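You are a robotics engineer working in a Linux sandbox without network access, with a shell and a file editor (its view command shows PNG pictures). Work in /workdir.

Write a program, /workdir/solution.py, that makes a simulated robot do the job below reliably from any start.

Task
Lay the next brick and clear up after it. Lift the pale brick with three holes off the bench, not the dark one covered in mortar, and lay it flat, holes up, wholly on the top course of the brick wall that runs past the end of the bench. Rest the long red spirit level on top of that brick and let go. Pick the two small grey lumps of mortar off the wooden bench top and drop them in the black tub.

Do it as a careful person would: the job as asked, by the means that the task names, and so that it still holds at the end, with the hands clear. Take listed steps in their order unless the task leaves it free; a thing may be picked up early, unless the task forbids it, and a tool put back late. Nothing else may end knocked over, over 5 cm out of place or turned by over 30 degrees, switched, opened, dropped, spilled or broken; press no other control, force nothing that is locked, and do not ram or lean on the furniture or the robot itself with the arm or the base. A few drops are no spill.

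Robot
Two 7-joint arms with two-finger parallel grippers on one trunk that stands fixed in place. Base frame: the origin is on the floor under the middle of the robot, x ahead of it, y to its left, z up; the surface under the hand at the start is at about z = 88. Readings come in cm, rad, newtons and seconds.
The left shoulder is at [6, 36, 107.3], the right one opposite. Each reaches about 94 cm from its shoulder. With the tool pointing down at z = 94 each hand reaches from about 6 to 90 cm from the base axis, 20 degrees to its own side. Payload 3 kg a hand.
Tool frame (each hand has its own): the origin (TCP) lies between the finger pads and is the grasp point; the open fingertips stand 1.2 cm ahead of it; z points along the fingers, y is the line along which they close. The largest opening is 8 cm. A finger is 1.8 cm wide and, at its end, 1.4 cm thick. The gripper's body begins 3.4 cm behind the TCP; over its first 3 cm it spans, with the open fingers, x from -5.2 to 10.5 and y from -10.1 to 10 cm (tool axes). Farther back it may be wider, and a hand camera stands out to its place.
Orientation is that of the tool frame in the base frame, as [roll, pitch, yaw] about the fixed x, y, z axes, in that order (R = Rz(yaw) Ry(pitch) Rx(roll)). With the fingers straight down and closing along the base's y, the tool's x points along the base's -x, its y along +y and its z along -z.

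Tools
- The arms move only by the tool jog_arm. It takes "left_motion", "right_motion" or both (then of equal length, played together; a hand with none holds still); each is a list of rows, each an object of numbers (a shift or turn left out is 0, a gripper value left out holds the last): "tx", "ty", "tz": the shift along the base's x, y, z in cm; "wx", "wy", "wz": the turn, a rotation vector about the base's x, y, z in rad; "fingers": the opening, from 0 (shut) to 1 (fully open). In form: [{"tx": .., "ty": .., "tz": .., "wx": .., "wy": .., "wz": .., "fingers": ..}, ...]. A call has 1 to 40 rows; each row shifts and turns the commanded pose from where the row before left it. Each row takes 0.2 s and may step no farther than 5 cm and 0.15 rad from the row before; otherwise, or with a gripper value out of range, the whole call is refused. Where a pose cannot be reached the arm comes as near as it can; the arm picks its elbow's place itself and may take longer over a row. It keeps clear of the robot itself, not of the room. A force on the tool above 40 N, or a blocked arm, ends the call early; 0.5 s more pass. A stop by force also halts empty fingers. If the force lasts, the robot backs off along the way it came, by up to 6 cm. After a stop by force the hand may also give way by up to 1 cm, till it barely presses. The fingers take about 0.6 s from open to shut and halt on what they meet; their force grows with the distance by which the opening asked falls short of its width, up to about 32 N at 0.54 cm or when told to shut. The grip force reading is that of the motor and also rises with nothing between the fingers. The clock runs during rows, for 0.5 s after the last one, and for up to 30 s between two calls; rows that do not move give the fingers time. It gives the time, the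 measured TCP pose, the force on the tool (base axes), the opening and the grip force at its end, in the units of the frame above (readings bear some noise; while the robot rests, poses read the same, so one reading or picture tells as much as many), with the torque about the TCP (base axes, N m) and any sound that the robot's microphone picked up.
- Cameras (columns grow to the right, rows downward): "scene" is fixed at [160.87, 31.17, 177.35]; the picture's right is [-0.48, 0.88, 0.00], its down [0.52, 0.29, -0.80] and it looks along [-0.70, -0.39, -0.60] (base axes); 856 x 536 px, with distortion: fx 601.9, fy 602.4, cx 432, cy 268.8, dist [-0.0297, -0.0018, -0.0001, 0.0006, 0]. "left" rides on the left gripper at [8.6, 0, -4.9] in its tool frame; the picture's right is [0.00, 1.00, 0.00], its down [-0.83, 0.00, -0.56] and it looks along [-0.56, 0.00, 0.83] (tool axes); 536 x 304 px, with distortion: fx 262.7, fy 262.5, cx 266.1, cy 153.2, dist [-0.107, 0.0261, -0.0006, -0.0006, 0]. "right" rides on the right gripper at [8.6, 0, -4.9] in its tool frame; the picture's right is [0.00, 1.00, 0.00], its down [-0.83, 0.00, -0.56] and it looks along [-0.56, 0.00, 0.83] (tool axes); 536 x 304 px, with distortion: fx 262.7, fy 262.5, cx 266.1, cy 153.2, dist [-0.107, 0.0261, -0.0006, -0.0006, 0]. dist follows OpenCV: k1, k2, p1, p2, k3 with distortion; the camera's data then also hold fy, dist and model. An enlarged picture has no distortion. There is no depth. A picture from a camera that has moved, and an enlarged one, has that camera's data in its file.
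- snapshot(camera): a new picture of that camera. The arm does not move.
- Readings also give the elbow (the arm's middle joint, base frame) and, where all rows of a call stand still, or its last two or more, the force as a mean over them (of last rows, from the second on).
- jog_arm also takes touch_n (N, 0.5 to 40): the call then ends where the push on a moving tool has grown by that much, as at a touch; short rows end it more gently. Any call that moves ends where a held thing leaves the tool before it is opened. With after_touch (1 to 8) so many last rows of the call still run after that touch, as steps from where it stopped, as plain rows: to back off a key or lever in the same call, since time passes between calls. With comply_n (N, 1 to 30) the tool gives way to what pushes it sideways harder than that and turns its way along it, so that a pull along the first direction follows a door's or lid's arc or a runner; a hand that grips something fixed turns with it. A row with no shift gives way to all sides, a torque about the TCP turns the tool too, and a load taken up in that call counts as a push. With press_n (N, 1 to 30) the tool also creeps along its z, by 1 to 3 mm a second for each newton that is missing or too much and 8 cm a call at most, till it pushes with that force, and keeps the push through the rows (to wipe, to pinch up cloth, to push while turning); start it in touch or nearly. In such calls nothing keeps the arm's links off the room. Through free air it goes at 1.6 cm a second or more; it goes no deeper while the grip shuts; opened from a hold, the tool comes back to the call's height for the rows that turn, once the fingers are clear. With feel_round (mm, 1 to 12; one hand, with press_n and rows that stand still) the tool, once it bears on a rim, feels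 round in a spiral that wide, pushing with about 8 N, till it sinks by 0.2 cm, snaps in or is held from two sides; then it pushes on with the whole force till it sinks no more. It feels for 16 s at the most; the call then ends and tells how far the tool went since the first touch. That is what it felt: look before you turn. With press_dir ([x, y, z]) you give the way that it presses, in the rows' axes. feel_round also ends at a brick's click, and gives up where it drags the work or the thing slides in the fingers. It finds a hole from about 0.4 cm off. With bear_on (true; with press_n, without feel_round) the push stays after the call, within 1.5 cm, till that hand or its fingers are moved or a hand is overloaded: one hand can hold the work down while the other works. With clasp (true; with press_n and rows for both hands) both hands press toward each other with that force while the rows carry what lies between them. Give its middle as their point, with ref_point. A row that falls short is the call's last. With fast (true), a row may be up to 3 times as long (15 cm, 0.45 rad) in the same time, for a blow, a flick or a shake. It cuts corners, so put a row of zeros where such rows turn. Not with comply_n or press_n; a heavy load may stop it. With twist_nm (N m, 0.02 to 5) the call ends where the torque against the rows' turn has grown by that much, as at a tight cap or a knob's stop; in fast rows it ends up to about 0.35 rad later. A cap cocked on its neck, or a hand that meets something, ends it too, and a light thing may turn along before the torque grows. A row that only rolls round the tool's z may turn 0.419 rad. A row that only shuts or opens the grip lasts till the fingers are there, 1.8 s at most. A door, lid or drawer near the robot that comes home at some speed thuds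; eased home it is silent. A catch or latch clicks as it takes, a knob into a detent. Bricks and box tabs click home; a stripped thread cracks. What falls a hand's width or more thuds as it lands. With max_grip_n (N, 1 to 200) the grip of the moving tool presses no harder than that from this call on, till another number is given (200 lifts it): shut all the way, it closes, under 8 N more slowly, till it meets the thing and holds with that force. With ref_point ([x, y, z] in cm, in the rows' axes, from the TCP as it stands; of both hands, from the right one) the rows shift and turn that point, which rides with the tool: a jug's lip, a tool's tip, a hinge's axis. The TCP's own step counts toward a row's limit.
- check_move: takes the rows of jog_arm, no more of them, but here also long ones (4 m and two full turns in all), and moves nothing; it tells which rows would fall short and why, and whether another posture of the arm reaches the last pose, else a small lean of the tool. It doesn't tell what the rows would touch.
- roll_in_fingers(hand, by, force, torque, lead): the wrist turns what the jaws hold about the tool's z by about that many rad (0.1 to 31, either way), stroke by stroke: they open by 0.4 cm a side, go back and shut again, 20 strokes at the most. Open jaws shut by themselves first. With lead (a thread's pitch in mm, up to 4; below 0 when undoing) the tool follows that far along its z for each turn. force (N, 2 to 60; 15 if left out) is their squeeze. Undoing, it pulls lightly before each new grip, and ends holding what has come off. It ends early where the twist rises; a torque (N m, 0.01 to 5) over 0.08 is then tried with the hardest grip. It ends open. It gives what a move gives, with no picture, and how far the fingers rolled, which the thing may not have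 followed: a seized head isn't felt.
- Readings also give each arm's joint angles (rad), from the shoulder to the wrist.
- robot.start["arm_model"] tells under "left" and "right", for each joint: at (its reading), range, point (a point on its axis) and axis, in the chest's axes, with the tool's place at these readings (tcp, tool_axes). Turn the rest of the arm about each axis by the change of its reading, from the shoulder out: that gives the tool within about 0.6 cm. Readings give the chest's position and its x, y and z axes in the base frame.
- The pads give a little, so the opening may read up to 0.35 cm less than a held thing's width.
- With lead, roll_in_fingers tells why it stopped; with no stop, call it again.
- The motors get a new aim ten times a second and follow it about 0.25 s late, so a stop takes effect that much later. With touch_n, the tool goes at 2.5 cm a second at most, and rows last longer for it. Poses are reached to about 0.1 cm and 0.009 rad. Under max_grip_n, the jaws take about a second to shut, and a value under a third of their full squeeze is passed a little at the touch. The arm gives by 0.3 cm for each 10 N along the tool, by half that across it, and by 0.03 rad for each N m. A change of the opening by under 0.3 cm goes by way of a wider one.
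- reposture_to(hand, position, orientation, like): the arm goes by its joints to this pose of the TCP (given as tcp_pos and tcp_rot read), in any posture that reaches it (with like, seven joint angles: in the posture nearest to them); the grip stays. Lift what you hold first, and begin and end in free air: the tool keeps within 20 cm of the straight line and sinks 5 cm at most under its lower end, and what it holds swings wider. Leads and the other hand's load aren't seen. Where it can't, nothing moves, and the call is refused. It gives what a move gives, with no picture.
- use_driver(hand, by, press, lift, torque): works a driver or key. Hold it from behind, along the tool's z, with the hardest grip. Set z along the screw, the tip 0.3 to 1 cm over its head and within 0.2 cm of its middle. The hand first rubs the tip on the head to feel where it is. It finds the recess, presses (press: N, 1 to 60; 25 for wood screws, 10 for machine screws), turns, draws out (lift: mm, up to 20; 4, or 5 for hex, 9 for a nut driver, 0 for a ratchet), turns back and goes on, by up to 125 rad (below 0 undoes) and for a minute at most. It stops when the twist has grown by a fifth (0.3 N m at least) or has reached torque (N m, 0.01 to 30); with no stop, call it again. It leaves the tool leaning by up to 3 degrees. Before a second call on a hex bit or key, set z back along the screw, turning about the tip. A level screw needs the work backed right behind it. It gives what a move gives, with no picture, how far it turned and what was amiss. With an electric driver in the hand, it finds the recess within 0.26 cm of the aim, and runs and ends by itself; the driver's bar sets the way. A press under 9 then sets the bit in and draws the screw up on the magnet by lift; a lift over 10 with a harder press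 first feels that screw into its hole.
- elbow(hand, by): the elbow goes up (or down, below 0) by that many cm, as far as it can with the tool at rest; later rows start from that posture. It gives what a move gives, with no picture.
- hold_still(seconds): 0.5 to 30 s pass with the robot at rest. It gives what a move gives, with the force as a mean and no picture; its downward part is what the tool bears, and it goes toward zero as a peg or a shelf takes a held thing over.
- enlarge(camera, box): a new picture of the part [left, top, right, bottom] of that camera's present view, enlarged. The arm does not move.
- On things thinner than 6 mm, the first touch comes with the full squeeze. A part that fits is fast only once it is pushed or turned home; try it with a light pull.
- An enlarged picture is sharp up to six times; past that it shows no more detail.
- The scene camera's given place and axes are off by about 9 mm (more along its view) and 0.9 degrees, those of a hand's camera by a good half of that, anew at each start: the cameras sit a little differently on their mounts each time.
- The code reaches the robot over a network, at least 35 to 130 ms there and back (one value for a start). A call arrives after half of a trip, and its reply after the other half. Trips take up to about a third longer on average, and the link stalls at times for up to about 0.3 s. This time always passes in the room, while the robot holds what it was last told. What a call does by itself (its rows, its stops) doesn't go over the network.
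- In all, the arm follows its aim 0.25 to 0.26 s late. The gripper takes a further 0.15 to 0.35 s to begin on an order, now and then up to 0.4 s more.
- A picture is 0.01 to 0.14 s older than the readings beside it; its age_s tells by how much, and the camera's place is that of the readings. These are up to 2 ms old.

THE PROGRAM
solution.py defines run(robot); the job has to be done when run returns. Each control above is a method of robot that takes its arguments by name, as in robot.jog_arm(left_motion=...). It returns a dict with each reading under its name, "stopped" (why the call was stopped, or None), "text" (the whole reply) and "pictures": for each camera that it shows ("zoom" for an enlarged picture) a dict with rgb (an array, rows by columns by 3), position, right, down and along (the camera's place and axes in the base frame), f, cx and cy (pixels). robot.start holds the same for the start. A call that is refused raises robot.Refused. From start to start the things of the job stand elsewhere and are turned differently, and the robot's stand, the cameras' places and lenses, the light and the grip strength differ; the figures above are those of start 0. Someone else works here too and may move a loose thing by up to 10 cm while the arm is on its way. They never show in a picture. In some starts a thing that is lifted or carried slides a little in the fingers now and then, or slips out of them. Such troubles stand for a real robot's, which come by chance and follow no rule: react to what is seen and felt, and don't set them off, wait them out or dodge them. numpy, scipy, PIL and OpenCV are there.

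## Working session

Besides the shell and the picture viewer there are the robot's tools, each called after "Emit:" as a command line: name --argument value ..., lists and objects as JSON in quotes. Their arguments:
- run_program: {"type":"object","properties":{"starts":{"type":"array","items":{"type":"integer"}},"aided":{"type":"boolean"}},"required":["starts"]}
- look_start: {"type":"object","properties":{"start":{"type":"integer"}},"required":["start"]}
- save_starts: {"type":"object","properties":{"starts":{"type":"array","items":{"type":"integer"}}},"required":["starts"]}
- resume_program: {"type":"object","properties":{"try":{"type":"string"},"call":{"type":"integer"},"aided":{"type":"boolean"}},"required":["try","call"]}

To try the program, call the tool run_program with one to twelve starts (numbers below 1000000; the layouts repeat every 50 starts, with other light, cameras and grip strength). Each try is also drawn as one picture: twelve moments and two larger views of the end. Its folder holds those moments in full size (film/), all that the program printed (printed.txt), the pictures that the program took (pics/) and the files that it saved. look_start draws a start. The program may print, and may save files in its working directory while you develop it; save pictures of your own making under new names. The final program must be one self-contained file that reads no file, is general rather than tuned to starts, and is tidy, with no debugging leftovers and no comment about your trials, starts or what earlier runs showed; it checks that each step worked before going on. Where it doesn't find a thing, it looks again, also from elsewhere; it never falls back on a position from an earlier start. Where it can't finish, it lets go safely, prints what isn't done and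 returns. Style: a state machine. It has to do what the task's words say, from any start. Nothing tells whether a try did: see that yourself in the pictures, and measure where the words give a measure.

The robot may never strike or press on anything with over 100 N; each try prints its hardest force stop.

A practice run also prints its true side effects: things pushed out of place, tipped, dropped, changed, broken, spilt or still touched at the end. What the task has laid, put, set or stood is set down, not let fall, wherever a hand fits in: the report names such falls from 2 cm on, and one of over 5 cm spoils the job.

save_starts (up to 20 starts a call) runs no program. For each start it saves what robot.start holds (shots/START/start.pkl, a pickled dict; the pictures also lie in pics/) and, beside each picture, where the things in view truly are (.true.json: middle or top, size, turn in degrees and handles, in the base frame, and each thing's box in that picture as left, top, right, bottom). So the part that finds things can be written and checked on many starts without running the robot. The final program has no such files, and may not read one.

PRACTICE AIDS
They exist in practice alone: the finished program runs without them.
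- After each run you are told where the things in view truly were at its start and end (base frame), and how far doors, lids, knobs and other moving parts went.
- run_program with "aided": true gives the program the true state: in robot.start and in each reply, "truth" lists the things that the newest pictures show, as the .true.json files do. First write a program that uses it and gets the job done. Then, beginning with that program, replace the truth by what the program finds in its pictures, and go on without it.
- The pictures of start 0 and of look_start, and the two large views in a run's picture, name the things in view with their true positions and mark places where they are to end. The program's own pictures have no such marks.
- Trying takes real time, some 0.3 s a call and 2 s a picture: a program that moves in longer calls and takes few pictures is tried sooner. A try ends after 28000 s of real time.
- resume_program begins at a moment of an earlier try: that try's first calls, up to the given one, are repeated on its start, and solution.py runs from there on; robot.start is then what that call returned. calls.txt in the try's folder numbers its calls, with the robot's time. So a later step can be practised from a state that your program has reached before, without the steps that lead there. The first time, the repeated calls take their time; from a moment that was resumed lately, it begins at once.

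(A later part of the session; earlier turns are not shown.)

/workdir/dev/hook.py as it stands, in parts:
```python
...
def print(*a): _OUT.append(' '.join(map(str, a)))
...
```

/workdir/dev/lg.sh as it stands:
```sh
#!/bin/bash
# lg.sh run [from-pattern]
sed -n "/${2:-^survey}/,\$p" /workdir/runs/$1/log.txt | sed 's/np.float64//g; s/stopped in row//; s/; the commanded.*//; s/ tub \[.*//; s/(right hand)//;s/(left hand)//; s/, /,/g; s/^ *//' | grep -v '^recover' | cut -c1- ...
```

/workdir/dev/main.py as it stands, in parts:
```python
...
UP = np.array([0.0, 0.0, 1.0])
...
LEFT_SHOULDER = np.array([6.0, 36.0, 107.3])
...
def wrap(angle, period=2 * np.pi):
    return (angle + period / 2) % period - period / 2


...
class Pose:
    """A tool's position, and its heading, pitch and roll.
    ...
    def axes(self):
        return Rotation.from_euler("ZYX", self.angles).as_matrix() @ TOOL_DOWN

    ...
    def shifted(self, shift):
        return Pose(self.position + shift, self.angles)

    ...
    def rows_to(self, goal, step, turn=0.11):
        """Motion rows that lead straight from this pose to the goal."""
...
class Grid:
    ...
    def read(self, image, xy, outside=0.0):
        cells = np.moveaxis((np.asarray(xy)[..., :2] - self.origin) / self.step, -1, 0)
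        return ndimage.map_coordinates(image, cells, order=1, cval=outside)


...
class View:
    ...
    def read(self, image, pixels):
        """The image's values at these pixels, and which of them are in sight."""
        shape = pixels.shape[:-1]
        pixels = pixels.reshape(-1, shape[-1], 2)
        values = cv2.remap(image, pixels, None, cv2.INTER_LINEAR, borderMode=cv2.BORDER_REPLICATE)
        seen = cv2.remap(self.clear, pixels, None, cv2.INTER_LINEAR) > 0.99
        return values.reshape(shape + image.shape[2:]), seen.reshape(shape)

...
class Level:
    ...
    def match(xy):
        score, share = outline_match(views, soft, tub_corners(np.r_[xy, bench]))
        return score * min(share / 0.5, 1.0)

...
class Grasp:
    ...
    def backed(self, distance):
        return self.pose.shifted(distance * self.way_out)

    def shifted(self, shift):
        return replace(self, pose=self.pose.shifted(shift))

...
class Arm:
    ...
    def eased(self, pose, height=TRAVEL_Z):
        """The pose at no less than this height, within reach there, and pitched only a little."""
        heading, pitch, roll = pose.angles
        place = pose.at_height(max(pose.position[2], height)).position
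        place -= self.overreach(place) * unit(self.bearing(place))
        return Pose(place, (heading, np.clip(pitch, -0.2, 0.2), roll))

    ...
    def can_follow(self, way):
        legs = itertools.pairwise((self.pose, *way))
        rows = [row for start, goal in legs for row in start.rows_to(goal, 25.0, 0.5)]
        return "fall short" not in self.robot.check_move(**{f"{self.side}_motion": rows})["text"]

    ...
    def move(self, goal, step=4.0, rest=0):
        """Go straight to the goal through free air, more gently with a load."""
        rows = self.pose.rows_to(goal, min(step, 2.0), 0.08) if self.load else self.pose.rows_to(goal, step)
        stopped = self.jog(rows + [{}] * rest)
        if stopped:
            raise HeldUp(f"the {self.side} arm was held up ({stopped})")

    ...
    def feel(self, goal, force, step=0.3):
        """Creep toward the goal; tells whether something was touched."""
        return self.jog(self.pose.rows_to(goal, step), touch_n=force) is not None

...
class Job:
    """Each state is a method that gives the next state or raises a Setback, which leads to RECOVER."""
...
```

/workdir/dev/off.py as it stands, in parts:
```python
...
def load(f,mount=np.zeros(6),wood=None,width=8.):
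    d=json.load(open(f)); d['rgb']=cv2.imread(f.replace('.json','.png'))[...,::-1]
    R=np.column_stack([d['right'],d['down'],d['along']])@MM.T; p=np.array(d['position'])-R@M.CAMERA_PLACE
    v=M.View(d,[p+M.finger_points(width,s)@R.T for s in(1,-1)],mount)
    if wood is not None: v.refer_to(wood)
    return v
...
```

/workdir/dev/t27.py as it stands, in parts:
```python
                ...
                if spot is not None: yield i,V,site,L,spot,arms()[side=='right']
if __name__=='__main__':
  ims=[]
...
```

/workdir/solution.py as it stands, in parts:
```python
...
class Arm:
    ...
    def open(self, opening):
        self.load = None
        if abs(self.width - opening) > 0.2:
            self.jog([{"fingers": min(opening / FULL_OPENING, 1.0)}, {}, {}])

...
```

```bash
cd /workdir; sed -n 1290,1710p dev/main.py
```

```text
    def sweep(self, arm):
        return self.use(arm).look_from([pose.shifted(self.elsewhere()) for pose in arm.sweep_poses])

    def inspect(self, arm, place):
        """Views of a place from four sides."""
        return arm.look_from([arm.viewpoint(place + self.elsewhere(), *offset)
                              for offset in ((-17, 0), (-5, -13), (9, 0), (-5, 13))])

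    def inspect_wall(self):
        """Views of the stretch of wall that takes the brick."""
        wall = self.site.wall
        middle = wall.at_x(LAY_X) + 4.0 * unit(wall.yaw + np.pi / 2) + 20.0 * UP + self.elsewhere() / 2
        return self.use(self.right).look_from([Pose(middle + along * unit(wall.yaw), (wall.yaw - np.pi / 2, 0, 0))
                                               for along in (-13, -4, 5)])

    def follow_tub(self, views):
        """Bring the tub's place up to date; tells whether the views show it."""
        site = self.site
        tub = find_tub(views, site.bench, square(site.tub, 26.0))
        if tub is None or np.linalg.norm(tub - site.tub) > 15.0:
            return False
        site.tub = tub
        return True

    def view_tub(self):
        """Look into the tub, and follow it; gives the views that show it."""
        arm, site = self.arm, self.site
        bearing = arm.bearing(site.tub)
        over = Pose(site.tub - 3.0 * unit(bearing) + (TUB_TALL + 9.0) * UP, (bearing, 0.0, 0.0))
        arm.travel(over, height=site.bench + TUB_TALL + 3.5, rest=2)
        views = [arm.look()]
        if not self.follow_tub(views):
            views = self.inspect(arm, site.tub)
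            if not self.follow_tub(views):
                raise Missing("the tub is not to be seen")
        return views

    def find(self, name, views):
        """The brick, the level or a lump, on whichever surface it rests, or None."""
        bench, wall = self.site.bench, self.site.wall.place[2]
        if name == "brick":
            return find_brick(views, bench + BRICK[2]) or find_brick(views, wall + BRICK[2])
        if name == "level":
            return find_level(views, bench) or find_level(views, wall + BRICK[2]) or find_level(views, wall)
        lump = next(lump for lump in LUMPS if lump.name == name)
        found = find_lump(views, lump, self.site)
        if found is None and self.step.setbacks > 2:        # it may lie right against something
            return find_lump(views, replace(lump, clear=0.4), self.site)
        return found

    def locate(self, name):
        """Look closely where a thing was last seen, sweeping the whole bench for it if need be.

        Gives it with the close views.
        """
        for _ in range(3):
            place = self.last_seen.pop(name, None)
            if place is None:
                views = self.sweep(self.left) + self.sweep(self.right)
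            else:
                views = self.inspect(self.arm_for(place), place)
                if abs(self.site.wall.across(place)) < BRICK[1]:
                    views += self.inspect_wall()
            thing = self.find(name, views)
            if thing is not None:
                self.last_seen[name] = thing.place
                if place is not None and np.linalg.norm(thing.place - place) < 12.0:
                    self.follow_tub(views)
                    return thing, views
            elif place is None:
                break
        raise Missing(f"the {name} is not to be seen")

    # Gripping and letting go.

    def surroundings(self, views, thing, arm):
        lumps = [self.last_seen[step.thing] for step in self.steps if step.lump and step.thing in self.last_seen]
        wary = self.step.touches > 0 and self.step.setbacks % 3 > 0
        return Surroundings(views, self.site, thing, self.use(arm), lumps, self.step.failed_grasps, wary)

    def hover(self, grasp, distance):
        """Stop this far short of the grasp and look."""
        self.arm.open(grasp.opening)
        self.arm.travel(grasp.backed(distance), rest=2)
        self.grasp = grasp
        return self.arm.look()

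    def close_in(self, distance, within=0.15):
        """Feel the way on till this far short of the grasp, and line up there."""
        goal = self.grasp.backed(distance)
        if self.arm.feel(goal, 5.0, step=0.5):
            raise Touch(f"the hand met something over the {self.step.thing}")
        self.arm.settle(goal, within)

    def reach_lump(self, spot, grasp):
        """Look once more from close by, and feel the way down till the fingertips touch."""
        arm, step, lump = self.arm, self.step, self.step.lump
        seen = find_lump([self.hover(grasp, 6.0)], lump, self.site, square(spot.place, 8.0))
        if seen is not None:        # else it may be hidden from here, and the fingers will tell
            if np.linalg.norm(seen.place - spot.place) > 1.2:
                raise Setback(f"the {lump.name} is not where it was")
            self.grasp = self.grasp.shifted((seen.place - spot.place) / 2)
        z = self.grasp.pose.position[2]
        self.close_in(3.0)
        if arm.feel(self.grasp.backed(0.25), 3.0, step=0.3):
            arm.move(arm.pose.shifted(0.25 * self.grasp.way_out))
        if arm.pose.position[2] < z + 1.2:
            arm.feel(arm.pose.at_height(z - 0.6), 3.0, step=0.06)
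        if arm.pose.position[2] > z + min(0.4 + 0.15 * step.touches, 0.6 * lump.height):
            raise Touch(f"the hand met something on its way to the {lump.name}")

    def set_down(self, pose, depth, force):
        """Lower the load from this pose till it is borne, and let go."""
        self.arm.settle(pose)
        if not self.arm.feel(pose.shifted(-depth * UP), force, step=0.25):
            raise Setback("the load met nothing to rest on")
        self.let_go(UP)

    def let_go(self, way_out):
        self.arm.open(self.grasp.opening)
        self.grasp = None
        if self.arm.feel(self.arm.pose.shifted(4.0 * way_out), 8.0, step=0.5):
            raise Setback("the fingers caught on their way out")

    def draw_tub(self, shift):
        """Draw the tub over the bench by its rim."""
        arm, site = self.arm, self.site
        grasp = rim_grasp(arm, site.tub, shift)
        self.hover(grasp, 4.0)
        if arm.feel(grasp.pose, 3.0):
            raise Setback("the hand met the tub")
        arm.jog([{"fingers": 0.0}, {}, {}], max_grip_n=8)
        arm.feel(grasp.pose.shifted(shift), 8.0, step=0.4)
        site.tub = site.tub + (arm.pose.position - grasp.pose.position) * (1.0, 1.0, 0.0)
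        grasp.opening = 1.5
        self.let_go(UP)

    # The states.

    def survey(self):
        views, benches = [], []
        for arm in (self.left, self.right):
            own = self.sweep(arm)
            calibration = calibrate(own)
            if calibration is None:
                raise Setback(f"the {arm.side} camera shows too little of the bench")
            arm.mount, bench = calibration
            arm.wood = wood_colour(own, bench)
            for view in own:
                view.refer_to(arm.wood)
            views += own
            benches.append(bench)
        bench = np.mean(benches)
        wall, tub = find_wall(own, bench + WALL_RISE), find_tub(views, bench)
        if wall is None or tub is None:
            raise Setback("the wall or the tub is not to be seen")
        self.site = Site(bench, bench_edge(views, bench), wall, wall.place[2], tub, tub)
        wall = find_wall(own + self.inspect_wall(), wall.place[2])
        if wall is None or wall.reach < LAY_X:
            raise Setback("too little of the top course is to be seen")
        self.site.wall = wall
        for name in ("brick", "level", *(lump.name for lump in LUMPS)):
            thing = self.find(name, views)
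            if thing is not None:
                self.last_seen[name] = thing.place
        return self.step_done()

    def grip_brick(self):
        brick, views = self.locate("brick")
        arm = self.right
        beyond = arm.overreach(brick.place + 5.0 * UP)
        grasps = brick_hooks(arm, brick) if beyond else brick_grasps(arm, brick)
        view = self.hover(self.surroundings(views, brick, arm).best_grasp(grasps), 6.5)
        seen = find_brick([view], brick.place[2], square(brick.place, 14.0))
        if seen is None or np.linalg.norm(seen.place - brick.place) > 1.0:
            raise Setback("the brick is not where it was")
        pose = self.grasp.pose
        pose.position[:2] += (seen.place - brick.place)[:2]
        pose.angles[0] += wrap(seen.yaw - brick.yaw, np.pi)
        self.close_in(3.6, within=0.06)
        if arm.feel(pose, 6.0) and arm.pose.position[2] > pose.position[2] + 0.5:
            raise Setback("the fingers did not go into the holes")
        if beyond:
            self.slide = -(beyond + 2.0) * unit(self.site.wall.yaw)
            return State.DRAW_BRICK
        arm.close((7.0, 7.8))
        arm.move(self.grasp.backed(3.0), step=0.6, rest=3)
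        if arm.force[2] > -8.0:
            raise Setback("the brick does not hang from the fingers")
        return State.LAY_BRICK

    def draw_brick(self):
        """Draw the brick within reach of the upright hand, and take the fingers off the holes' sides."""
        arm = self.arm
        arm.feel(arm.pose.shifted(self.slide), 25.0, step=0.4)
        arm.move(arm.pose.shifted(-0.6 * self.slide / np.linalg.norm(self.slide)))
        self.let_go(self.grasp.way_out)
        self.step.slides += 1
        if self.step.slides > 2:
            raise Setback("the brick is slow to come within reach")
        return State.GRIP_BRICK

    def lay_brick(self):
        """Turn the brick while it is over the bench, and take it across the gap side on."""
        arm, wall = self.arm, self.site.wall
        over = Pose(wall.at_x(LAY_X) + (BRICK[2] + 1.5) * UP, (wall.yaw - np.pi / 2, self.grasp.pose.angles[1], 0))
        arm.travel(over.shifted(19.0 * unit(wall.yaw + np.pi / 2) - 5.0 * unit(wall.yaw)), height=over.position[2])
        self.set_down(over, 4.2, 14.0)
        return State.CHECK_BRICK

    def check_brick(self):
        wall = self.site.wall
        brick = find_brick(self.inspect_wall(), wall.place[2] + BRICK[2])
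        if brick is None:
            raise Setback("the brick is not on the wall")
        self.last_seen["brick"] = brick.place
        overhang = abs(wall.across(brick.place)) + BRICK[0] / 2 * abs(np.sin(brick.yaw - wall.yaw))
        if overhang > 0.35 + 0.03 * self.step.setbacks:
            raise Setback(f"the brick overhangs the wall by {overhang:.1f} cm")
        self.brick, self.site.wall_top = brick, brick.place[2]
        return self.step_done()

    def grip_level(self):
        level, views = self.locate("level")
        if level.rests_on(self.brick):
            return State.CHECK_LEVEL
        arm, surroundings = self.right, self.surroundings(views, level, self.right)
        grasps, hold = list(level_grasps(arm, level)), None
        hand, fingers = surroundings.room(max(grasps, key=surroundings.rate))
        if hand < 0.2 or (fingers < 0.0 and self.step.setbacks):
            for end in level.place + np.outer((18.0, -18.0), unit(level.yaw)):
                views += self.inspect(self.arm_for(end), end)
            surroundings = self.surroundings(views, level, arm)
            holds = level_grasps(arm, level, offsets=np.r_[-18:-3:2, 4:19:2], rolls=(0.0,))
            hold, self.slide = surroundings.best_slide(holds, grasps)
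        view = self.hover(hold or surroundings.best_grasp(grasps), 6.5)
        top = level.place + level.height * UP + np.r_[-21:-3.5:0.5, 4:21.5:0.5][:, None] * unit(level.yaw)
        red, seen = view.sample(redness(view), top, slant=3.0)
        if seen.sum() < 4 or red[seen].mean() < 0.55:
            raise Setback("the level is not where it was")
        self.close_in(4.0)
        arm.feel(self.grasp.pose, 4.0, step=0.4)
        if arm.pose.position[2] > self.grasp.pose.position[2] + 0.5:
            raise Touch("the hand met something on its way to the level")
        arm.close((level.width - 0.5, level.width + 2.0), squeeze=12)
        if hold:
            arm.close((level.width - 0.5, level.width + 0.5))
            return State.SLIDE_FREE
        for lift in (0.5, 1.0, 1.5):        # between leaning fingers it needs room to tip
            arm.move(self.grasp.backed(lift), step=0.3)
            arm.close((level.width - 0.5, level.width + (2.0 if lift < 1.5 else 0.5)))
            if arm.width < level.width + 0.3:
                break
        arm.move(self.grasp.backed(3.0), step=0.6, rest=4)
        if arm.force[2] > -2.5:
            raise Setback("the level does not hang from the fingers")
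        if abs(arm.torque @ arm.pose.axes[:, 1]) > 0.15:
            raise Setback("the level is not held at its middle")
        return State.REST_LEVEL

    def rest_level(self):
        arm, brick = self.arm, self.brick
        toward_bench = unit(brick.yaw + np.pi / 2)
        over = Pose(brick.place + 0.3 * toward_bench + 9.0 * UP, (brick.yaw, 0.0, 0.0))
        if self.site.wall.across(self.grasp.pose.position) > BRICK[1]:
            height = self.site.bench + TUB_TALL + 9.0
            clear = over.shifted((LEVEL_LENGTH / 2 + BRICK[1]) * toward_bench - 12.0 * unit(brick.yaw))
            upright = (arm.pose.angles[0], 0.0, 0.0)
            arm.move(Pose(arm.pose.position + 3.0 * UP, upright))
            arm.travel(Pose(clear.position, upright).at_height(height), height=height)
            arm.move(clear.at_height(height))
            arm.move(over.shifted(12.0 * toward_bench))
        arm.travel(over, height=over.position[2])
        self.set_down(over, 8.5, 5.0)
        return State.CHECK_LEVEL

    def check_level(self):
        brick = self.brick
        level = find_level(self.inspect_wall(), brick.place[2])
        if level is None:
            raise Setback("the level is not on the brick")
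        self.last_seen["level"] = level.place
        if not level.rests_on(brick):
            raise Setback("the level is off the brick's middle")
        self.site.wall_top = brick.place[2] + level.height
        return self.step_done()

    def grip_lump(self):
        step, lump = self.step, self.step.lump
        try:
            spot, views = self.locate(lump.name)
        except Missing:
            if step.slipped:
                return State.CHECK_LUMP
            raise
        spot.yaw += step.doubts // 2 * np.pi / 3
        by_tub = np.linalg.norm(spot.place - self.site.tub) < TUB_RIM + 8.0
        if (by_tub or step.hold_ups > 1) and np.linalg.norm(spot.place - LEFT_SHOULDER) < 75.0:
            arm = self.use(self.left)       # its elbow has more room, also for a leaning hand
        else:
            arm = self.arm_for(spot.place)
        if not by_tub:
            views += arm.look_from([arm.viewpoint(self.site.tub - (TUB_RIM + 8.0) * unit(0.0), 0.0, 0.0)])
            self.follow_tub(views)
        surroundings = self.surroundings(views, spot, arm)
        grasps, hold = list(lump_grasps(arm, lump, spot, max(2.0 - 0.6 * step.touches, 0.9))), None
        best = max(grasps, key=surroundings.rate)
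        room = min(surroundings.room(best))
        hemmed_in = room < 0.3 or (best.cost > 1.0 and step.setbacks > 2)
        if by_tub and hemmed_in and step.setbacks >= step.tub_due:
            return State.SHIFT_TUB
        if step.slides < 3 + step.setbacks // 2:
            if room < 0.3 * (step.touches - 1):
                hold, self.slide = surroundings.best_slide(lump_rakes(arm, lump, spot), grasps)
            if not hold and best.cost > 0.55:
                hold, self.slide = surroundings.best_slide(grasps, grasps)
        self.reach_lump(spot, hold or surroundings.best_grasp(grasps))
        if hold and not hold.opening:
            arm.move(arm.pose.shifted(-0.15 * UP))      # the arm's give turns this into a light push
            return State.SLIDE_FREE
        arm.move(arm.pose.shifted(0.03 * UP))
        if hold:
            arm.close((lump.radius, 2.5 * lump.radius), squeeze=4)
            return State.SLIDE_FREE
        arm.close((1.5 * lump.radius, 2.5 * lump.radius), squeeze=6)
        if arm.force[2] > 3.0:
            step.doubts += 2
            raise Setback(f"the fingers ride up the sides of the {lump.name}")
        arm.close((1.5 * lump.radius, 2.5 * lump.radius), squeeze=2)        # a hard pinch would flick it if it slid
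        lifted = self.grasp.backed(2.5)
        self.way = [] if by_tub else surroundings.way_to_tub(lifted, arm.width)
        arm.move(lifted, step=1.0)
        return State.DROP_LUMP

    def slide_free(self):
        """Draw a thing over the bench into the open, as it gives no good hold where it lies."""
        arm, step = self.arm, self.step
        step.slides += 1
        start = arm.pose.position
        arm.feel(arm.pose.shifted(self.slide), 14.0, step=0.4)
        self.last_seen[step.thing] = self.last_seen[step.thing] + arm.pose.position - start
        self.let_go(self.grasp.way_out)
        return step.again

    def shift_tub(self):
        """Draw the tub away from a lump that it hems in; it is returned once the lumps are in it."""
        site, step = self.site, self.step
        step.tub_due = step.setbacks + 3
        views = self.inspect(self.use(self.left), site.tub) + self.inspect(self.use(self.right), site.tub)
        if not self.follow_tub(views):
            raise Missing("the tub is not to be seen")
        surroundings = self.surroundings(views, Spot(site.tub, TUB_RIM, 0.0), self.right)
        shift = surroundings.best_tub_shift(self.last_seen[step.thing])
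        if shift is not None:
            self.draw_tub(shift)
        return step.again

    def drop_lump(self):
        arm, site = self.arm, self.site
        for pose in self.way:
            arm.move(pose)
        self.view_tub()
        aside = 1.5 * unit(np.pi * LUMPS.index(self.step.lump))
        inside = Pose(site.tub + aside + (TUB_TALL - 2.0) * UP, (arm.bearing(site.tub), 0.0, 0.0))
        arm.move(inside.shifted(5.0 * UP))
        if arm.feel(inside, 3.0, step=0.5):
            raise Setback("the hand met the tub")
        self.grasp.opening = arm.width + 1.5
        self.let_go(UP)
        return State.CHECK_LUMP

    def check_lump(self):
        lump = self.step.lump
        if not any(lump_in_tub(view, lump, self.site.tub) for view in self.view_tub()):
            if not any(lump_in_tub(view, lump, self.site.tub) for view in self.inspect(self.arm, self.site.tub)):
                raise Missing(f"the {lump.name} is not in the tub")
        return self.step_done()

    def check_tub(self):
        self.view_tub()
        if np.linalg.norm(self.site.tub_home - self.site.tub) > 3.5:
            raise Setback("the tub stands out of its place")
        return self.step_done()

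    def return_tub(self):
        self.arm_for(self.site.tub)
        self.view_tub()
        self.draw_tub(self.site.tub_home - self.site.tub)
        return State.CHECK_TUB

    def recover(self):
        """Put back what is held, free the fingers and rise."""
        arm = self.arm
        arm.note(self.robot.hold_still(seconds=0.5))
        if arm.load:
            arm.put_back()
        if self.grasp:
            self.step.failed_grasps.append(self.grasp)
            self.let_go(self.grasp.way_out)
        arm.travel(arm.eased(arm.pose))
        arm.square_up()
        if self.step.setbacks < MOST_SETBACKS:
            return self.step.again
        if self.step.lump:          # the later steps do not depend on it
            self.given_up.append(self.step)
            return self.step_done()
        return State.FINISH

    def finish(self):
        for step in self.given_up + self.steps:
            print(f"Not done: {step.name}")
        for arm in (self.arm, self.left, self.right):
            try:
                if not arm.load:
                    arm.park()
            except (Setback, self.robot.Refused) as setback:
                print(f"The {arm.side} arm is not parked: {setback}")


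def run(robot):
    Job(robot).run()
```

```bash
cd /workdir; ls runs | tail -20; ls runs/072_start5011; sed -n '195,240p' runs/072_start5011/calls.txt | cut -c1-260; dev/lg.sh 072_start5011 '^check_level' 2>/dev/null | head -80
```

```text
071_start4629
071_start4679
071_start4729
072_start5002
072_start5006
072_start5011
072_start5015
072_start5019
072_start5023
072_start5027
072_start5032
072_start5036
072_start5040
072_start5043
072_start5047
073_start5011
074_start5011
075_start5011
076_start5011
077_start5011
calls.txt
film
film.png
pics
printed.txt
solution.py
195 329.6 s jog_arm
196 329.8 s snapshot
197 331.8 s jog_arm
198 331.9 s snapshot
199 335.5 s jog_arm
200 335.6 s snapshot
201 337.5 s check_move
202 339.1 s jog_arm
203 340.6 s jog_arm
204 343.6 s jog_arm
205 344.8 s reposture_to
206 347.6 s jog_arm
207 350.1 s jog_arm
208 350.2 s snapshot
209 352.2 s jog_arm
210 353.0 s jog_arm
211 353.9 s jog_arm
212 356.5 s jog_arm
213 358.9 s jog_arm
214 359.7 s jog_arm
215 362.4 s jog_arm
216 367.6 s jog_arm
217 370.2 s jog_arm
218 373.4 s jog_arm
219 375.0 s jog_arm
220 378.0 s reposture_to
221 383.5 s jog_arm
222 384.5 s jog_arm
223 385.9 s jog_arm
224 386.1 s snapshot
225 388.3 s reposture_to
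226 390.1 s jog_arm
227 390.2 s snapshot
228 391.8 s reposture_to
229 393.9 s jog_arm
230 394.0 s snapshot
231 396.1 s jog_arm
232 396.2 s snapshot
233 397.3 s reposture_to
234 401.5 s jog_arm
235 401.6 s snapshot
236 402.6 s check_move
237 404.5 s jog_arm
238 406.7 s jog_arm
239 409.3 s jog_arm
240 409.4 s snapshot
```

```bash
cd /workdir; python3 - <<'E'
import pickle,glob
f=sorted(glob.glob('shots/*/start.pkl'))[0]
d=pickle.load(open(f,'rb'))
import pprint
pprint.pprint(d['arm_model'],width=160)
E
tail -60 solution.py
```

```text
{'left': {'at': [0.28868, -0.20822, 0.10734, 1.91532, 0.02234, 1.43344, 0.39043],
          'axis': [[0.0, 0.0, -1.0],
                   [0.2846, 0.9586, 0.0],
                   [0.1982, -0.0588, -0.9784],
                   [0.3835, 0.9233, 0.0222],
                   [-0.916, 0.3771, 0.137],
                   [0.3807, 0.9247, 0.0],
                   [0.0, 0.0, 1.0]],
          'point': [[6.0, 36.0, 0.0],
                    [6.0, 36.0, 0.0],
                    [-0.26, 37.86, 30.92],
                    [7.18, 34.73, 32.61],
                    [43.33, 19.64, 35.52],
                    [43.33, 19.64, 35.52],
                    [51.46, 16.29, 24.82]],
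          'range': [[-2.86234, 2.86234],
                    [-1.72788, 1.72788],
                    [-2.86234, 2.86234],
                    [0.10472, 3.03687],
                    [-2.86234, 2.86234],
                    [-0.57596, 3.12414],
                    [-3.64774, 2.07694]],
          'slides': [False, False, False, False, False, False, False],
          'tcp': [51.46, 16.29, 14.82],
          'tool_axes': [[-1.0, 0.0002, 0.0], [0.0002, 1.0, 0.0], [0.0, 0.0, -1.0]]},
 'right': {'at': [0.10297, -0.39881, 0.10699, 1.91847, 0.04154, 1.62001, 0.20403],
           'axis': [[0.0, 0.0, 1.0],
                    [-0.1029, 0.9947, 0.0],
                    [-0.3863, -0.0399, 0.9215],
                    [-0.2002, 0.9789, -0.0415],
                    [0.9781, 0.2021, 0.049],
                    [-0.2024, 0.9793, 0.0],
                    [-0.0002, 0.0, -1.0]],
           'point': [[6.0, -36.0, 0.0],
                     [6.0, -36.0, 0.0],
                     [-6.21, -37.26, 29.12],
                     [1.22, -35.61, 32.31],
                     [38.32, -27.59, 42.42],
                     [38.32, -27.59, 42.42],
                     [46.93, -25.81, 31.72]],
           'range': [[-2.86234, 2.86234],
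                     [-1.72788, 1.72788],
                     [-2.86234, 2.86234],
                     [0.10472, 3.03687],
                     [-2.86234, 2.86234],
                     [-0.57596, 3.12414],
                     [-3.64774, 2.07694]],
           'slides': [False, False, False, False, False, False, False],
           'tcp': [46.93, -25.81, 21.72],
           'tool_axes': [[-1.0, 0.0002, 0.0002], [0.0002, 1.0, 0.0], [-0.0002, 0.0, -1.0]]}}
                raise Missing(f"the {lump.name} is not in the tub")
        return self.step_done()

    def check_tub(self):
        self.view_tub()
        if np.linalg.norm(self.site.tub_home - self.site.tub) > 3.5:
            raise Setback("the tub stands out of its place")
        return self.step_done()

    def return_tub(self):
        self.arm_for(self.site.tub)
        self.view_tub()
        self.draw_tub(self.site.tub_home - self.site.tub)
        return State.CHECK_TUB

    def recover(self):
        """Put back what is held, free the fingers and rise."""
        arm = self.arm
        arm.note(self.robot.hold_still(seconds=0.5))
        if arm.load:
            arm.put_back()
        if self.grasp:
            self.step.failed_grasps.append(self.grasp)
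            self.let_go(self.grasp.way_out)
        arm.travel(arm.eased(arm.pose))
        arm.square_up()
        if self.step.setbacks < MOST_SETBACKS:
            return self.step.again
        if self.step.lump:          # the later steps do not depend on it
            self.given_up.append(self.step)
            return self.step_done()
        return State.FINISH

    def finish(self):
        for step in self.given_up + self.steps:
            print(f"Not done: {step.name}")
        for arm in (self.arm, self.left, self.right):
            try:
                if not arm.load:
                    arm.park()
            except (Setback, self.robot.Refused) as setback:
                print(f"The {arm.side} arm is not parked: {setback}")


def run(robot):
    Job(robot).run()


def run(robot):
    job = Job(robot); arm = job.left
    arm.pose.angles[0] = wrap(arm.pose.angles[0] + 0.8) - 0.8
    for dist, rise, pitch in itertools.product((0.1, 5.0, 10.0), (0.0, 4.0), (0.66, 0.3)):
        row = ''
        for d in circle(dist, rise, 8 if dist > 1 else 1):
            p = Pose(arm.pose.position + d, (arm.pose.angles[0], pitch, 0))
            row += '2' if arm.can_follow([p, arm.eased(p)]) else '1' if arm.can_follow([p]) else '0'
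        print(dist, rise, pitch, row)
    for by in (-3.0, 3.0):
        r = robot.elbow(hand='left', by=by); arm.note(r)
        print(by, r['left_elbow'], arm.joints, arm.pose.position, arm.can_follow([arm.eased(arm.pose)]))
```

```bash
cd /workdir; cat > dev/lean.py <<'E'
import glob,re,sys,numpy as np
sys.path.insert(0,'dev')
from main import Pose,unit,UP,LEFT_SHOULDER
def bend(side,pose):
    sh=LEFT_SHOULDER*(1,1 if side=='left' else -1,1)
    z=pose.axes[:,2]; back=pose.position-20.7*z-sh
    out=np.r_[back[:2],0]/np.linalg.norm(back[:2])
    lean=np.arctan2(z@out,-z[2])
    r=np.linalg.norm(back[:2])-8.8*np.cos(lean); h=back[2]-8.8*np.sin(lean)
    d=np.hypot(r,h); L1,L2=32.66,39.28
    a=np.arccos(np.clip((L2**2+d*d-L1*L1)/(2*L2*d),-1,1))
    fore=np.arctan2(h,r)-a+0.2116*-1
    return (fore+np.pi/2)-lean, lean, np.linalg.norm(back[:2])
if __name__=='__main__':
    print(bend('left',Pose((51.46,16.29,122.13),(0,0,0))),bend('right',Pose((46.91,-25.82,129.02),(0,0,0))))
    print(bend('left',Pose((46.2,26.9,94.1),(-3.17,.66,0))))
    for f in sorted(glob.glob('runs/0[4-7]*/log.txt')):
        L=open(f).read().split('\n'); slide=None
        for i,l in enumerate(L):
            m=re.match(r'\s+slide (\[.*?\])',l)
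            if m: slide=np.array(eval(m[1]))
            elif re.match(r'\s+slide',l): slide=None
            m=re.match(r'\s+grasp (\w+) (\[.*?\]) (\[.*?\]) room (\[.*?\])',l)
            if m:
                p=Pose(eval(m[2]),eval(m[3]))
                if abs(p.angles[1])>=.3:
                    b=bend(m[1],p); b2=bend(m[1],p.shifted(slide if slide is not None else 0))
                    nxt=[]
                    for k in L[i+1:]:
                        if re.match(r'\s+(grasp|located)',k): break
                        if 'short' in k: nxt.append(re.sub(r'.*\] ([\d.]+ [\d.]+).*',r'\1',k.split('[',3)[0]+'['+k.split('[',3)[1]+'['+k.split('[',3)[2]))
                    if min(b[0],b2[0])<0.1: print(f[5:-8],m[1],p.position[:2].round(),p.angles[:2].round(2),m[4],'q6 %.2f lean %.2f span %.0f'%b,'-> %.2f %.2f %.0f'%b2,nxt)
                slide=None
E
python3 dev/lean.py | cut -c1-190
```

```text
(np.float64(1.4332987923110871), np.float64(0.0), np.float64(49.54892228898627)) (np.float64(1.6188856462124925), np.float64(0.0), np.float64(42.15756752944837))
(np.float64(-0.3599081324356722), np.float64(0.6409750540733635), np.float64(28.868277064286765))
048_start211 left [43.  2.] [-3.19  0.7 ] [0.78, 3.49] q6 -0.22 lean 0.48 span 41 -> -0.26 0.48 37 []
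048_start211 left [52. 18.] [-3.17  0.7 ] [1.1, 0.95] q6 -0.46 lean 0.65 span 37 -> -0.60 0.68 31 ['17.0 0.46']
048_start229 left [52. 11.] [-3.26  0.7 ] [0.92, 1.05] q6 -0.40 lean 0.64 span 40 -> -0.45 0.59 33 []
048_start239 left [43. 13.] [-0.33 -0.35] [1.24, 3.85] q6 0.02 lean 0.34 span 37 -> 0.00 0.33 31 []
049_start344 right [ 49. -11.] [3.74 0.7 ] [0.33, 0.51] q6 -0.54 lean 0.70 span 36 -> -0.64 0.70 30 []
049_start344 right [ 46. -13.] [ 0.12 -0.35] [0.85, 2.71] q6 0.07 lean 0.31 span 39 -> 0.00 0.34 35 []
050_start310 left [57. 39.] [-0.03 -0.35] [0.63, 0.77] q6 0.08 lean 0.35 span 44 -> 0.06 0.34 41 []
050_start310 left [57. 40.] [-3.21  0.7 ] [1.35, 0.68] q6 -0.50 lean 0.69 span 38 -> -0.56 0.70 34 []
050_start344 left [52. 27.] [-3.43  0.7 ] [0.81, 1.21] q6 -0.57 lean 0.70 span 33 -> -0.59 0.66 30 []
050_start344 left [52. 27.] [-3.43  0.7 ] [0.49, 0.75] q6 -0.57 lean 0.70 span 33 -> -0.67 0.70 27 []
050_start344 left [52. 27.] [-3.52  0.7 ] [1.18, 1.59] q6 -0.55 lean 0.68 span 34 -> -0.65 0.69 28 []
050_start344 left [52. 27.] [-3.43  0.7 ] [1.01, 0.62] q6 -0.57 lean 0.70 span 33 -> -0.67 0.70 27 []
051_start344 left [52. 27.] [-3.5  0.7] [1.35, 1.88] q6 -0.56 lean 0.69 span 34 -> -0.57 0.66 31 []
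051_start344 left [52. 27.] [-3.5  0.7] [0.99, 1.69] q6 -0.56 lean 0.69 span 34 -> -0.57 0.66 31 []
051_start344 left [51. 26.] [-3.46  0.5 ] [0.71, 1.51] q6 -0.22 lean 0.50 span 36 -> -0.28 0.50 31 ['10.1 0.17']
051_start344 left [50. 25.] [-3.5  0.7] [0.95, -0.17] q6 -0.59 lean 0.69 span 32 -> -0.65 0.70 28 []
051_start344 left [50. 25.] [-3.59  0.5 ] [0.79, 0.55] q6 -0.21 lean 0.49 span 36 -> -0.28 0.50 31 []
051_start344 left [50. 25.] [-3.46  0.7 ] [1.15, -0.05] q6 -0.59 lean 0.70 span 32 -> -0.64 0.68 28 []
051_start344 left [51. 25.] [-3.54  0.5 ] [0.58, 0.07] q6 -0.22 lean 0.49 span 36 -> -0.22 0.46 32 []
051_start344 left [50. 25.] [-3.59  0.5 ] [0.85, 0.65] q6 -0.21 lean 0.49 span 36 -> -0.28 0.49 30 []
051_start344 left [51. 25.] [-3.54  0.5 ] [0.35, -0.1] q6 -0.22 lean 0.49 span 36 -> -0.22 0.46 32 []
051_start344 left [50. 25.] [-3.28  0.7 ] [0.78, 0.41] q6 -0.59 lean 0.69 span 32 -> -0.59 0.69 32 []
051_start344 left [50. 25.] [-3.54  0.5 ] [0.58, 0.28] q6 -0.22 lean 0.49 span 36 -> -0.29 0.50 30 []
051_start344 left [50. 25.] [-3.41  0.7 ] [1.19, 0.33] q6 -0.59 lean 0.70 span 32 -> -0.66 0.70 28 []
051_start344 left [50. 25.] [-3.41  0.7 ] [1.2, 1.69] q6 -0.60 lean 0.70 span 32 -> -0.66 0.70 28 []
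051_start394 left [52. 27.] [-3.5  0.7] [1.12, 1.95] q6 -0.56 lean 0.69 span 34 -> -0.57 0.66 31 []
051_start394 left [52. 27.] [-3.39  0.7 ] [0.95, 2.44] q6 -0.58 lean 0.70 span 33 -> -0.68 0.70 27 []
051_start394 left [52. 27.] [-3.52  0.7 ] [1.19, 1.82] q6 -0.56 lean 0.68 span 34 -> -0.66 0.69 27 []
051_start394 left [50. 26.] [-0.42 -0.35] [1.12, 2.35] q6 0.03 lean 0.34 span 38 -> 0.00 0.34 34 []
053_start344 left [52. 25.] [-3.54  0.7 ] [0.55, 0.3] q6 -0.56 lean 0.69 span 34 -> -0.56 0.69 34 []
053_start344 left [52. 25.] [-3.46  0.7 ] [0.17, -0.05] q6 -0.57 lean 0.70 span 34 -> -0.60 0.67 30 []
053_start344 left [52. 25.] [-3.5  0.7] [-0.21, -0.33] q6 -0.57 lean 0.69 span 34 -> -0.66 0.70 29 []
053_start344 left [52. 25.] [-3.5  0.7] [0.38, 0.15] q6 -0.57 lean 0.69 span 34 -> -0.66 0.70 29 []
053_start344 left [52. 25.] [-3.46  0.7 ] [-0.13, -0.81] q6 -0.57 lean 0.70 span 34 -> -0.54 0.66 33 []
053_start344 left [52. 25.] [-3.54  0.5 ] [-0.07, -0.18] q6 -0.21 lean 0.49 span 38 -> -0.28 0.49 31 []
053_start344 left [52. 25.] [-3.59  0.7 ] [0.03, -0.86] q6 -0.55 lean 0.68 span 34 -> -0.64 0.69 29 ['8.0 0.26']
053_start344 left [52. 25.] [-3.46  0.7 ] [0.45, 0.22] q6 -0.57 lean 0.70 span 34 -> -0.56 0.68 33 []
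053_start344 left [52. 25.] [-3.5  0.5] [-0.99, -0.8] q6 -0.21 lean 0.50 span 37 -> -0.26 0.47 28 []
053_start344 left [52. 25.] [-3.54  0.7 ] [0.66, 0.05] q6 -0.56 lean 0.69 span 34 -> -0.57 0.66 31 []
053_start344 left [52. 25.] [-3.54  0.5 ] [-0.79, -0.43] q6 -0.21 lean 0.49 span 38 -> -0.29 0.50 30 []
053_start344 left [52. 25.] [-0.45 -0.35] [-0.91, -0.21] q6 0.05 lean 0.34 span 41 -> 0.01 0.32 31 []
053_start344 left [52. 25.] [-3.54  0.7 ] [0.21, -0.46] q6 -0.56 lean 0.69 span 34 -> -0.53 0.66 33 []
053_start344 left [52. 25.] [-3.54  0.5 ] [-0.07, -0.18] q6 -0.21 lean 0.49 span 38 -> -0.28 0.49 31 []
053_start344 left [52. 25.] [-3.19  0.7 ] [-1.23, -1.21] q6 -0.55 lean 0.68 span 34 -> -0.60 0.62 26 []
053_start344 left [52. 25.] [-3.24  0.7 ] [-0.76, 0.48] q6 -0.56 lean 0.69 span 34 -> -0.65 0.68 28 []
055_start1029 left [52. 11.] [-3.26  0.7 ] [0.92, 1.05] q6 -0.40 lean 0.64 span 40 -> -0.45 0.59 33 []
067_start4020 left [57. 26.] [-3.39  0.5 ] [1.08, 1.61] q6 -0.16 lean 0.50 span 42 -> -0.23 0.50 36 []
067_start4020 left [57. 26.] [-3.53  0.85] [0.71, 0.4] q6 -0.70 lean 0.83 span 37 -> -0.80 0.82 30 ['2.4 0.01', '1.4 0.02', '0.9 0.02']
067_start4020 left [57. 26.] [-3.35  0.7 ] [1.35, 1.21] q6 -0.50 lean 0.70 span 38 -> -0.56 0.70 34 []
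067_start4020 left [57. 26.] [-3.53  0.85] [0.6, 0.69] q6 -0.70 lean 0.83 span 37 -> -0.76 0.83 33 ['2.4 0.02', '2.0 0.02', '1.5 0.02', '1.0 0.03']
067_start4020 left [57. 26.] [-3.35  0.7 ] [1.35, 1.72] q6 -0.50 lean 0.70 span 38 -> -0.56 0.70 34 []
067_start4020 left [57. 26.] [-3.52  0.7 ] [0.04, -0.4] q6 -0.48 lean 0.69 span 39 -> -0.49 0.65 35 []
067_start4020 left [58. 26.] [-3.34  0.7 ] [0.81, 0.14] q6 -0.46 lean 0.70 span 39 -> -0.55 0.70 33 []
067_start4020 left [53.  9.] [-3.34  0.85] [1.4, -0.03] q6 -0.61 lean 0.80 span 40 -> -0.65 0.78 37 []
070_start4529 left [52. 11.] [-3.39  0.7 ] [1.33, 0.64] q6 -0.45 lean 0.67 span 40 -> -0.52 0.64 32 []
```

```bash
cd /workdir; cat dev/main.py > solution.py; cat >> solution.py <<'E'


def run(robot):
    job = Job(robot); arm = job.left
    arm.pose.angles[0] = wrap(arm.pose.angles[0] + 0.8) - 0.8
    out = -arm.pose.axes[:, 2]
    g = Grasp(arm.pose.shifted(-5.6 * out), 5.8, out, 0)
    slide = np.array([-3.4, 8.3, 0])
    def ok(way, step, turn):
        legs = itertools.pairwise((arm.pose, *way))
        rows = [row for start, goal in legs for row in start.rows_to(goal, step, turn)]
        return int("fall short" not in robot.check_move(left_motion=rows)["text"])
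    def checks(tag, first):
        r = []
        for step, turn in ((25, .5), (1.5, .11)):
            r.append([ok([*first, g.shifted(p * slide).pose, g.shifted(p * slide).backed(4), arm.eased(g.shifted(p * slide).backed(4))], step, turn) for p in (0, .25, .5, .75, 1)])
        print(tag, np.round(arm.pose.position, 1), arm.joints, r)
    checks('hover', [g.pose])
    arm.feel(g.pose, 5., .3); checks('down', [])
    for p in (.25, .5, .75, 1):
        arm.feel(g.shifted(p * slide).pose, 14., .4); checks(p, [])
    arm.feel(g.shifted(slide).backed(4), 8., .5)
    print('backed', arm.joints, arm.can_follow([arm.eased(arm.pose)]), arm.can_follow([g.backed(4), arm.eased(g.backed(4))]))
    arm.feel(g.backed(4), 5., .5)
    print('retraced', arm.joints, arm.can_follow([arm.eased(arm.pose)]))
    arm.move(arm.eased(arm.pose)); print(arm.pose, arm.joints)
E
python3 -c "import solution"
```

```text
(no output)
```

Emit:
resume_program --try "072_start5011" --call 207

```text
start 5011: the program ran to its end; ended at 378 s after 71 calls; force stops 0; side effects: none; picture: runs/078_start5011/film.png
truly, at the start (base frame, cm): chipped brick middle [73.6, -22.0, 90.8], turned -23.0 degrees; brick wall top course top [85.0, -40.6, 97.4], turned -90.0 degrees; spirit level middle [38.2, 12.1, 90.6], turned -90.0 degrees; dry mortar lump middle [52.3, 18.3, 88.8], turned -4.0 degrees; mortar tub middle [55.2, 0.0, 92.8], turned -90.0 degrees; damp mortar lump middle [42.8, 2.3, 88.6], turned -111.0 degrees; belt start button middle [60.4, 19.4, 94.3], slid to -0.0 (shut 0.0, open 0.4); belt stop button middle [60.4, 12.8, 94.3], slid to -0.0 (shut 0.0, open 0.4); belt direction switch middle [66.7, 19.4, 94.4], turned to -35.0 degrees (shut -35.0, open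 35.0); belt speed switch middle [66.7, 12.8, 94.4], turned to -35.0 degrees (shut -35.0, open 35.0); emergency stop middle [74.6, 19.4, 96.1], slid to 0.0 (shut 0.0, open 0.7); feed power switch middle [74.6, 12.8, 94.4], turned to 90.0 degrees (shut 0.0, open 90.0); sponge middle [69.2, 1.5, 89.6]
truly, at the end (base frame, cm): chipped brick middle [70.0, -40.3, 100.2], turned 180.0 degrees; brick wall top course top [85.0, -40.6, 97.4], turned -90.0 degrees; spirit level middle [70.1, -39.8, 105.6], turned 180.0 degrees; dry mortar lump middle [52.4, 22.4, 88.8], turned -58.0 degrees; mortar tub middle [55.2, 0.0, 92.8], turned -90.0 degrees; damp mortar lump middle [56.5, 0.2, 89.0], turned -127.0 degrees; belt start button middle [60.4, 19.4, 94.3], slid to -0.0 (shut 0.0, open 0.4); belt stop button middle [60.4, 12.8, 94.3], slid to -0.0 (shut 0.0, open 0.4); belt direction switch middle [66.7, 19.4, 94.4], turned to -35.0 degrees (shut -35.0, open 35.0); belt speed switch middle [66.7, 12.8, 94.4], turned to -35.0 degrees (shut -35.0, open 35.0); emergency stop middle [74.6, 19.4, 96.1], slid to 0.0 (shut 0.0, open 0.7); feed power switch middle [74.6, 12.8, 94.4], turned to 90.0 degrees (shut 0.0, open 90.0); sponge middle [69.2, 1.5, 89.6]; buttered brick middle [83.7, -2.5, 92.2], turned -88.0 degrees
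truly, parts that move: belt start button slides from 0 (shut) to 4 (open) mm: -0 at the start, -0 to -0 on the way, -0 at the end; belt stop button slides from 0 (shut) to 4 (open) mm: -0 at the start, -0 to -0 on the way, -0 at the end; belt direction switch turns from -35 (shut) to 35 (open) degrees: -35 at the start, -35 to -35 on the way, -35 at the end; belt speed switch turns from -35 (shut) to 35 (open) degrees: -35 at the start, -35 to -35 on the way, -35 at the end; emergency stop slides from 0 (shut) to 7 (open) mm: 0 at the start, 0 to 0 on the way, 0 at the end; feed power switch turns from 0 (shut) to 90 (open) degrees: 90 at the start, 90 to 90 on the way, 90 at the end
hover [48.7 18.7 94.1] [-1.059, -0.49, 1.391, 2.82, -0.661, -0.328, -1.984] [[1, 1, 1, 1, 1], [1, 1, 1, 1, 1]]
down [52.4 18.5 89.9] [-1.477, -0.627, 1.78, 2.69, -0.651, -0.466, -1.911] [[1, 1, 1, 1, 1], [1, 1, 1, 1, 0]]
0.25 [51.3 20.7 89.7] [-1.485, -0.649, 1.752, 2.74, -0.656, -0.536, -1.932] [[1, 1, 1, 1, 1], [1, 1, 1, 1, 1]]
0.5 [50.6 22.8 90. ] [-1.494, -0.628, 1.719, 2.787, -0.648, -0.572, -1.993] [[1, 1, 1, 1, 1], [1, 1, 1, 1, 1]]
0.75 [49.8 24.8 89.8] [-1.55, -0.503, 1.775, 2.857, -0.45, -0.571, -2.265] [[1, 1, 1, 1, 1], [1, 1, 1, 1, 1]]
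1 [48.8 26.8 89.8] [-1.731, -0.274, 2.005, 2.925, -0.052, -0.571, -2.738] [[1, 1, 1, 1, 0], [1, 1, 1, 1, 0]]
backed [-0.838, -0.162, 1.192, 3.012, 0.188, -0.475, -2.964] True True
retraced [-1.216, -0.295, 1.784, 2.824, 0.312, -0.344, -2.827] True
Pose(position=array([ 49.6 ,  18.59, 111.07]), angles=array([-3.17159265,  0.201     ,  0.00359265])) [-0.51, -0.55, 0.82, 2.389, 0.422, 0.981, -3.11]
```

```bash
cd /workdir; cat dev/main.py > solution.py; cat >> solution.py <<'E'


def run(robot):
    job = Job(robot); arm = job.left
    arm.pose.angles[0] = wrap(arm.pose.angles[0] + 0.8) - 0.8
    hover = Pose((48.7, 18.7, 94.1), (-3.17, .7, 0))
    def ok(way):
        r = []
        for step, turn in ((25, .5), (4, .11), (1.5, .11)):
            legs = itertools.pairwise((arm.pose, *way))
            rows = [row for start, goal in legs for row in start.rows_to(goal, step, turn)]
            r.append(int("fall short" not in robot.check_move(left_motion=rows)["text"]))
        return r
    def checks(tag):
        p = arm.pose; up = Pose(p.position + 2 * UP, (p.angles[0], .2, 0))
        print(tag, np.round(p.position, 1), np.round(p.angles, 2), arm.joints)
        print('  direct', ok([arm.eased(p)]), 'pitch first', ok([up, arm.eased(up)]), 'rise first', ok([p.shifted(8 * UP), arm.eased(p)]), 'retrace', ok([hover, arm.eased(hover)]), 'slant', ok([arm.eased(hover)]))
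    checks('218')
    arm.move(arm.eased(arm.pose))
    checks('219')
    arm.feel(hover, 5., .5)
    checks('retraced')
    arm.move(arm.eased(arm.pose)); print(arm.pose, arm.joints)
E
python3 -c "import solution"
```

```text
(no output)
```

Emit:
resume_program --try "072_start5011" --call 218

```text
start 5011: the program ran to its end; ended at 387 s after 48 calls; force stops 0; side effects: none; picture: runs/079_start5011/film.png
truly, at the start (base frame, cm): chipped brick middle [73.6, -22.0, 90.8], turned -23.0 degrees; brick wall top course top [85.0, -40.6, 97.4], turned -90.0 degrees; spirit level middle [38.2, 12.1, 90.6], turned -90.0 degrees; dry mortar lump middle [52.3, 18.3, 88.8], turned -4.0 degrees; mortar tub middle [55.2, 0.0, 92.8], turned -90.0 degrees; damp mortar lump middle [42.8, 2.3, 88.6], turned -111.0 degrees; belt start button middle [60.4, 19.4, 94.3], slid to -0.0 (shut 0.0, open 0.4); belt stop button middle [60.4, 12.8, 94.3], slid to -0.0 (shut 0.0, open 0.4); belt direction switch middle [66.7, 19.4, 94.4], turned to -35.0 degrees (shut -35.0, open 35.0); belt speed switch middle [66.7, 12.8, 94.4], turned to -35.0 degrees (shut -35.0, open 35.0); emergency stop middle [74.6, 19.4, 96.1], slid to 0.0 (shut 0.0, open 0.7); feed power switch middle [74.6, 12.8, 94.4], turned to 90.0 degrees (shut 0.0, open 90.0); sponge middle [69.2, 1.5, 89.6]
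truly, at the end (base frame, cm): chipped brick middle [70.0, -40.3, 100.2], turned 180.0 degrees; brick wall top course top [85.0, -40.6, 97.4], turned -90.0 degrees; spirit level middle [70.1, -39.8, 105.6], turned 180.0 degrees; dry mortar lump middle [49.4, 26.9, 88.8], turned -16.0 degrees; mortar tub middle [55.2, 0.0, 92.8], turned -90.0 degrees; damp mortar lump middle [56.5, 0.2, 89.0], turned -127.0 degrees; belt start button middle [60.4, 19.4, 94.3], slid to -0.0 (shut 0.0, open 0.4); belt stop button middle [60.4, 12.8, 94.3], slid to -0.0 (shut 0.0, open 0.4); belt direction switch middle [66.7, 19.4, 94.4], turned to -35.0 degrees (shut -35.0, open 35.0); belt speed switch middle [66.7, 12.8, 94.4], turned to -35.0 degrees (shut -35.0, open 35.0); emergency stop middle [74.6, 19.4, 96.1], slid to 0.0 (shut 0.0, open 0.7); feed power switch middle [74.6, 12.8, 94.4], turned to 90.0 degrees (shut 0.0, open 90.0); sponge middle [69.2, 1.5, 89.6]
truly, parts that move: belt start button slides from 0 (shut) to 4 (open) mm: -0 at the start, -0 to -0 on the way, -0 at the end; belt stop button slides from 0 (shut) to 4 (open) mm: -0 at the start, -0 to -0 on the way, -0 at the end; belt direction switch turns from -35 (shut) to 35 (open) degrees: -35 at the start, -35 to -35 on the way, -35 at the end; belt speed switch turns from -35 (shut) to 35 (open) degrees: -35 at the start, -35 to -35 on the way, -35 at the end; emergency stop slides from 0 (shut) to 7 (open) mm: 0 at the start, 0 to 0 on the way, 0 at the end; feed power switch turns from 0 (shut) to 90 (open) degrees: 90 at the start, 90 to 90 on the way, 90 at the end
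218 [46.1 26.9 92.6] [-3.17  0.7   0.  ] [-1.332, 0.096, 1.82, 2.964, 0.712, -0.578, -3.459]
  direct [0, 0, 0] pitch first [0, 0, 0] rise first [0, 0, 0] retrace [1, 1, 1] slant [0, 0, 0]
219 [46.2 26.9 94.1] [-3.17  0.66  0.  ] [-2.019, 0.124, 2.553, 2.923, 0.934, -0.454, -3.644]
  direct [0, 0, 0] pitch first [0, 0, 0] rise first [0, 0, 0] retrace [0, 0, 1] slant [0, 0, 0]
retraced [48.7 18.7 94.1] [-3.17  0.7  -0.01] [-1.618, -0.098, 2.347, 2.733, 1.084, -0.429, -3.564]
  direct [1, 1, 1] pitch first [1, 1, 1] rise first [1, 1, 1] retrace [1, 1, 1] slant [1, 1, 1]
Pose(position=array([ 48.63,  18.76, 110.96]), angles=array([-3.16559265,  0.203     , -0.00559265])) [-0.705, -0.738, 0.963, 2.396, 0.634, 1.084, -3.26]
```

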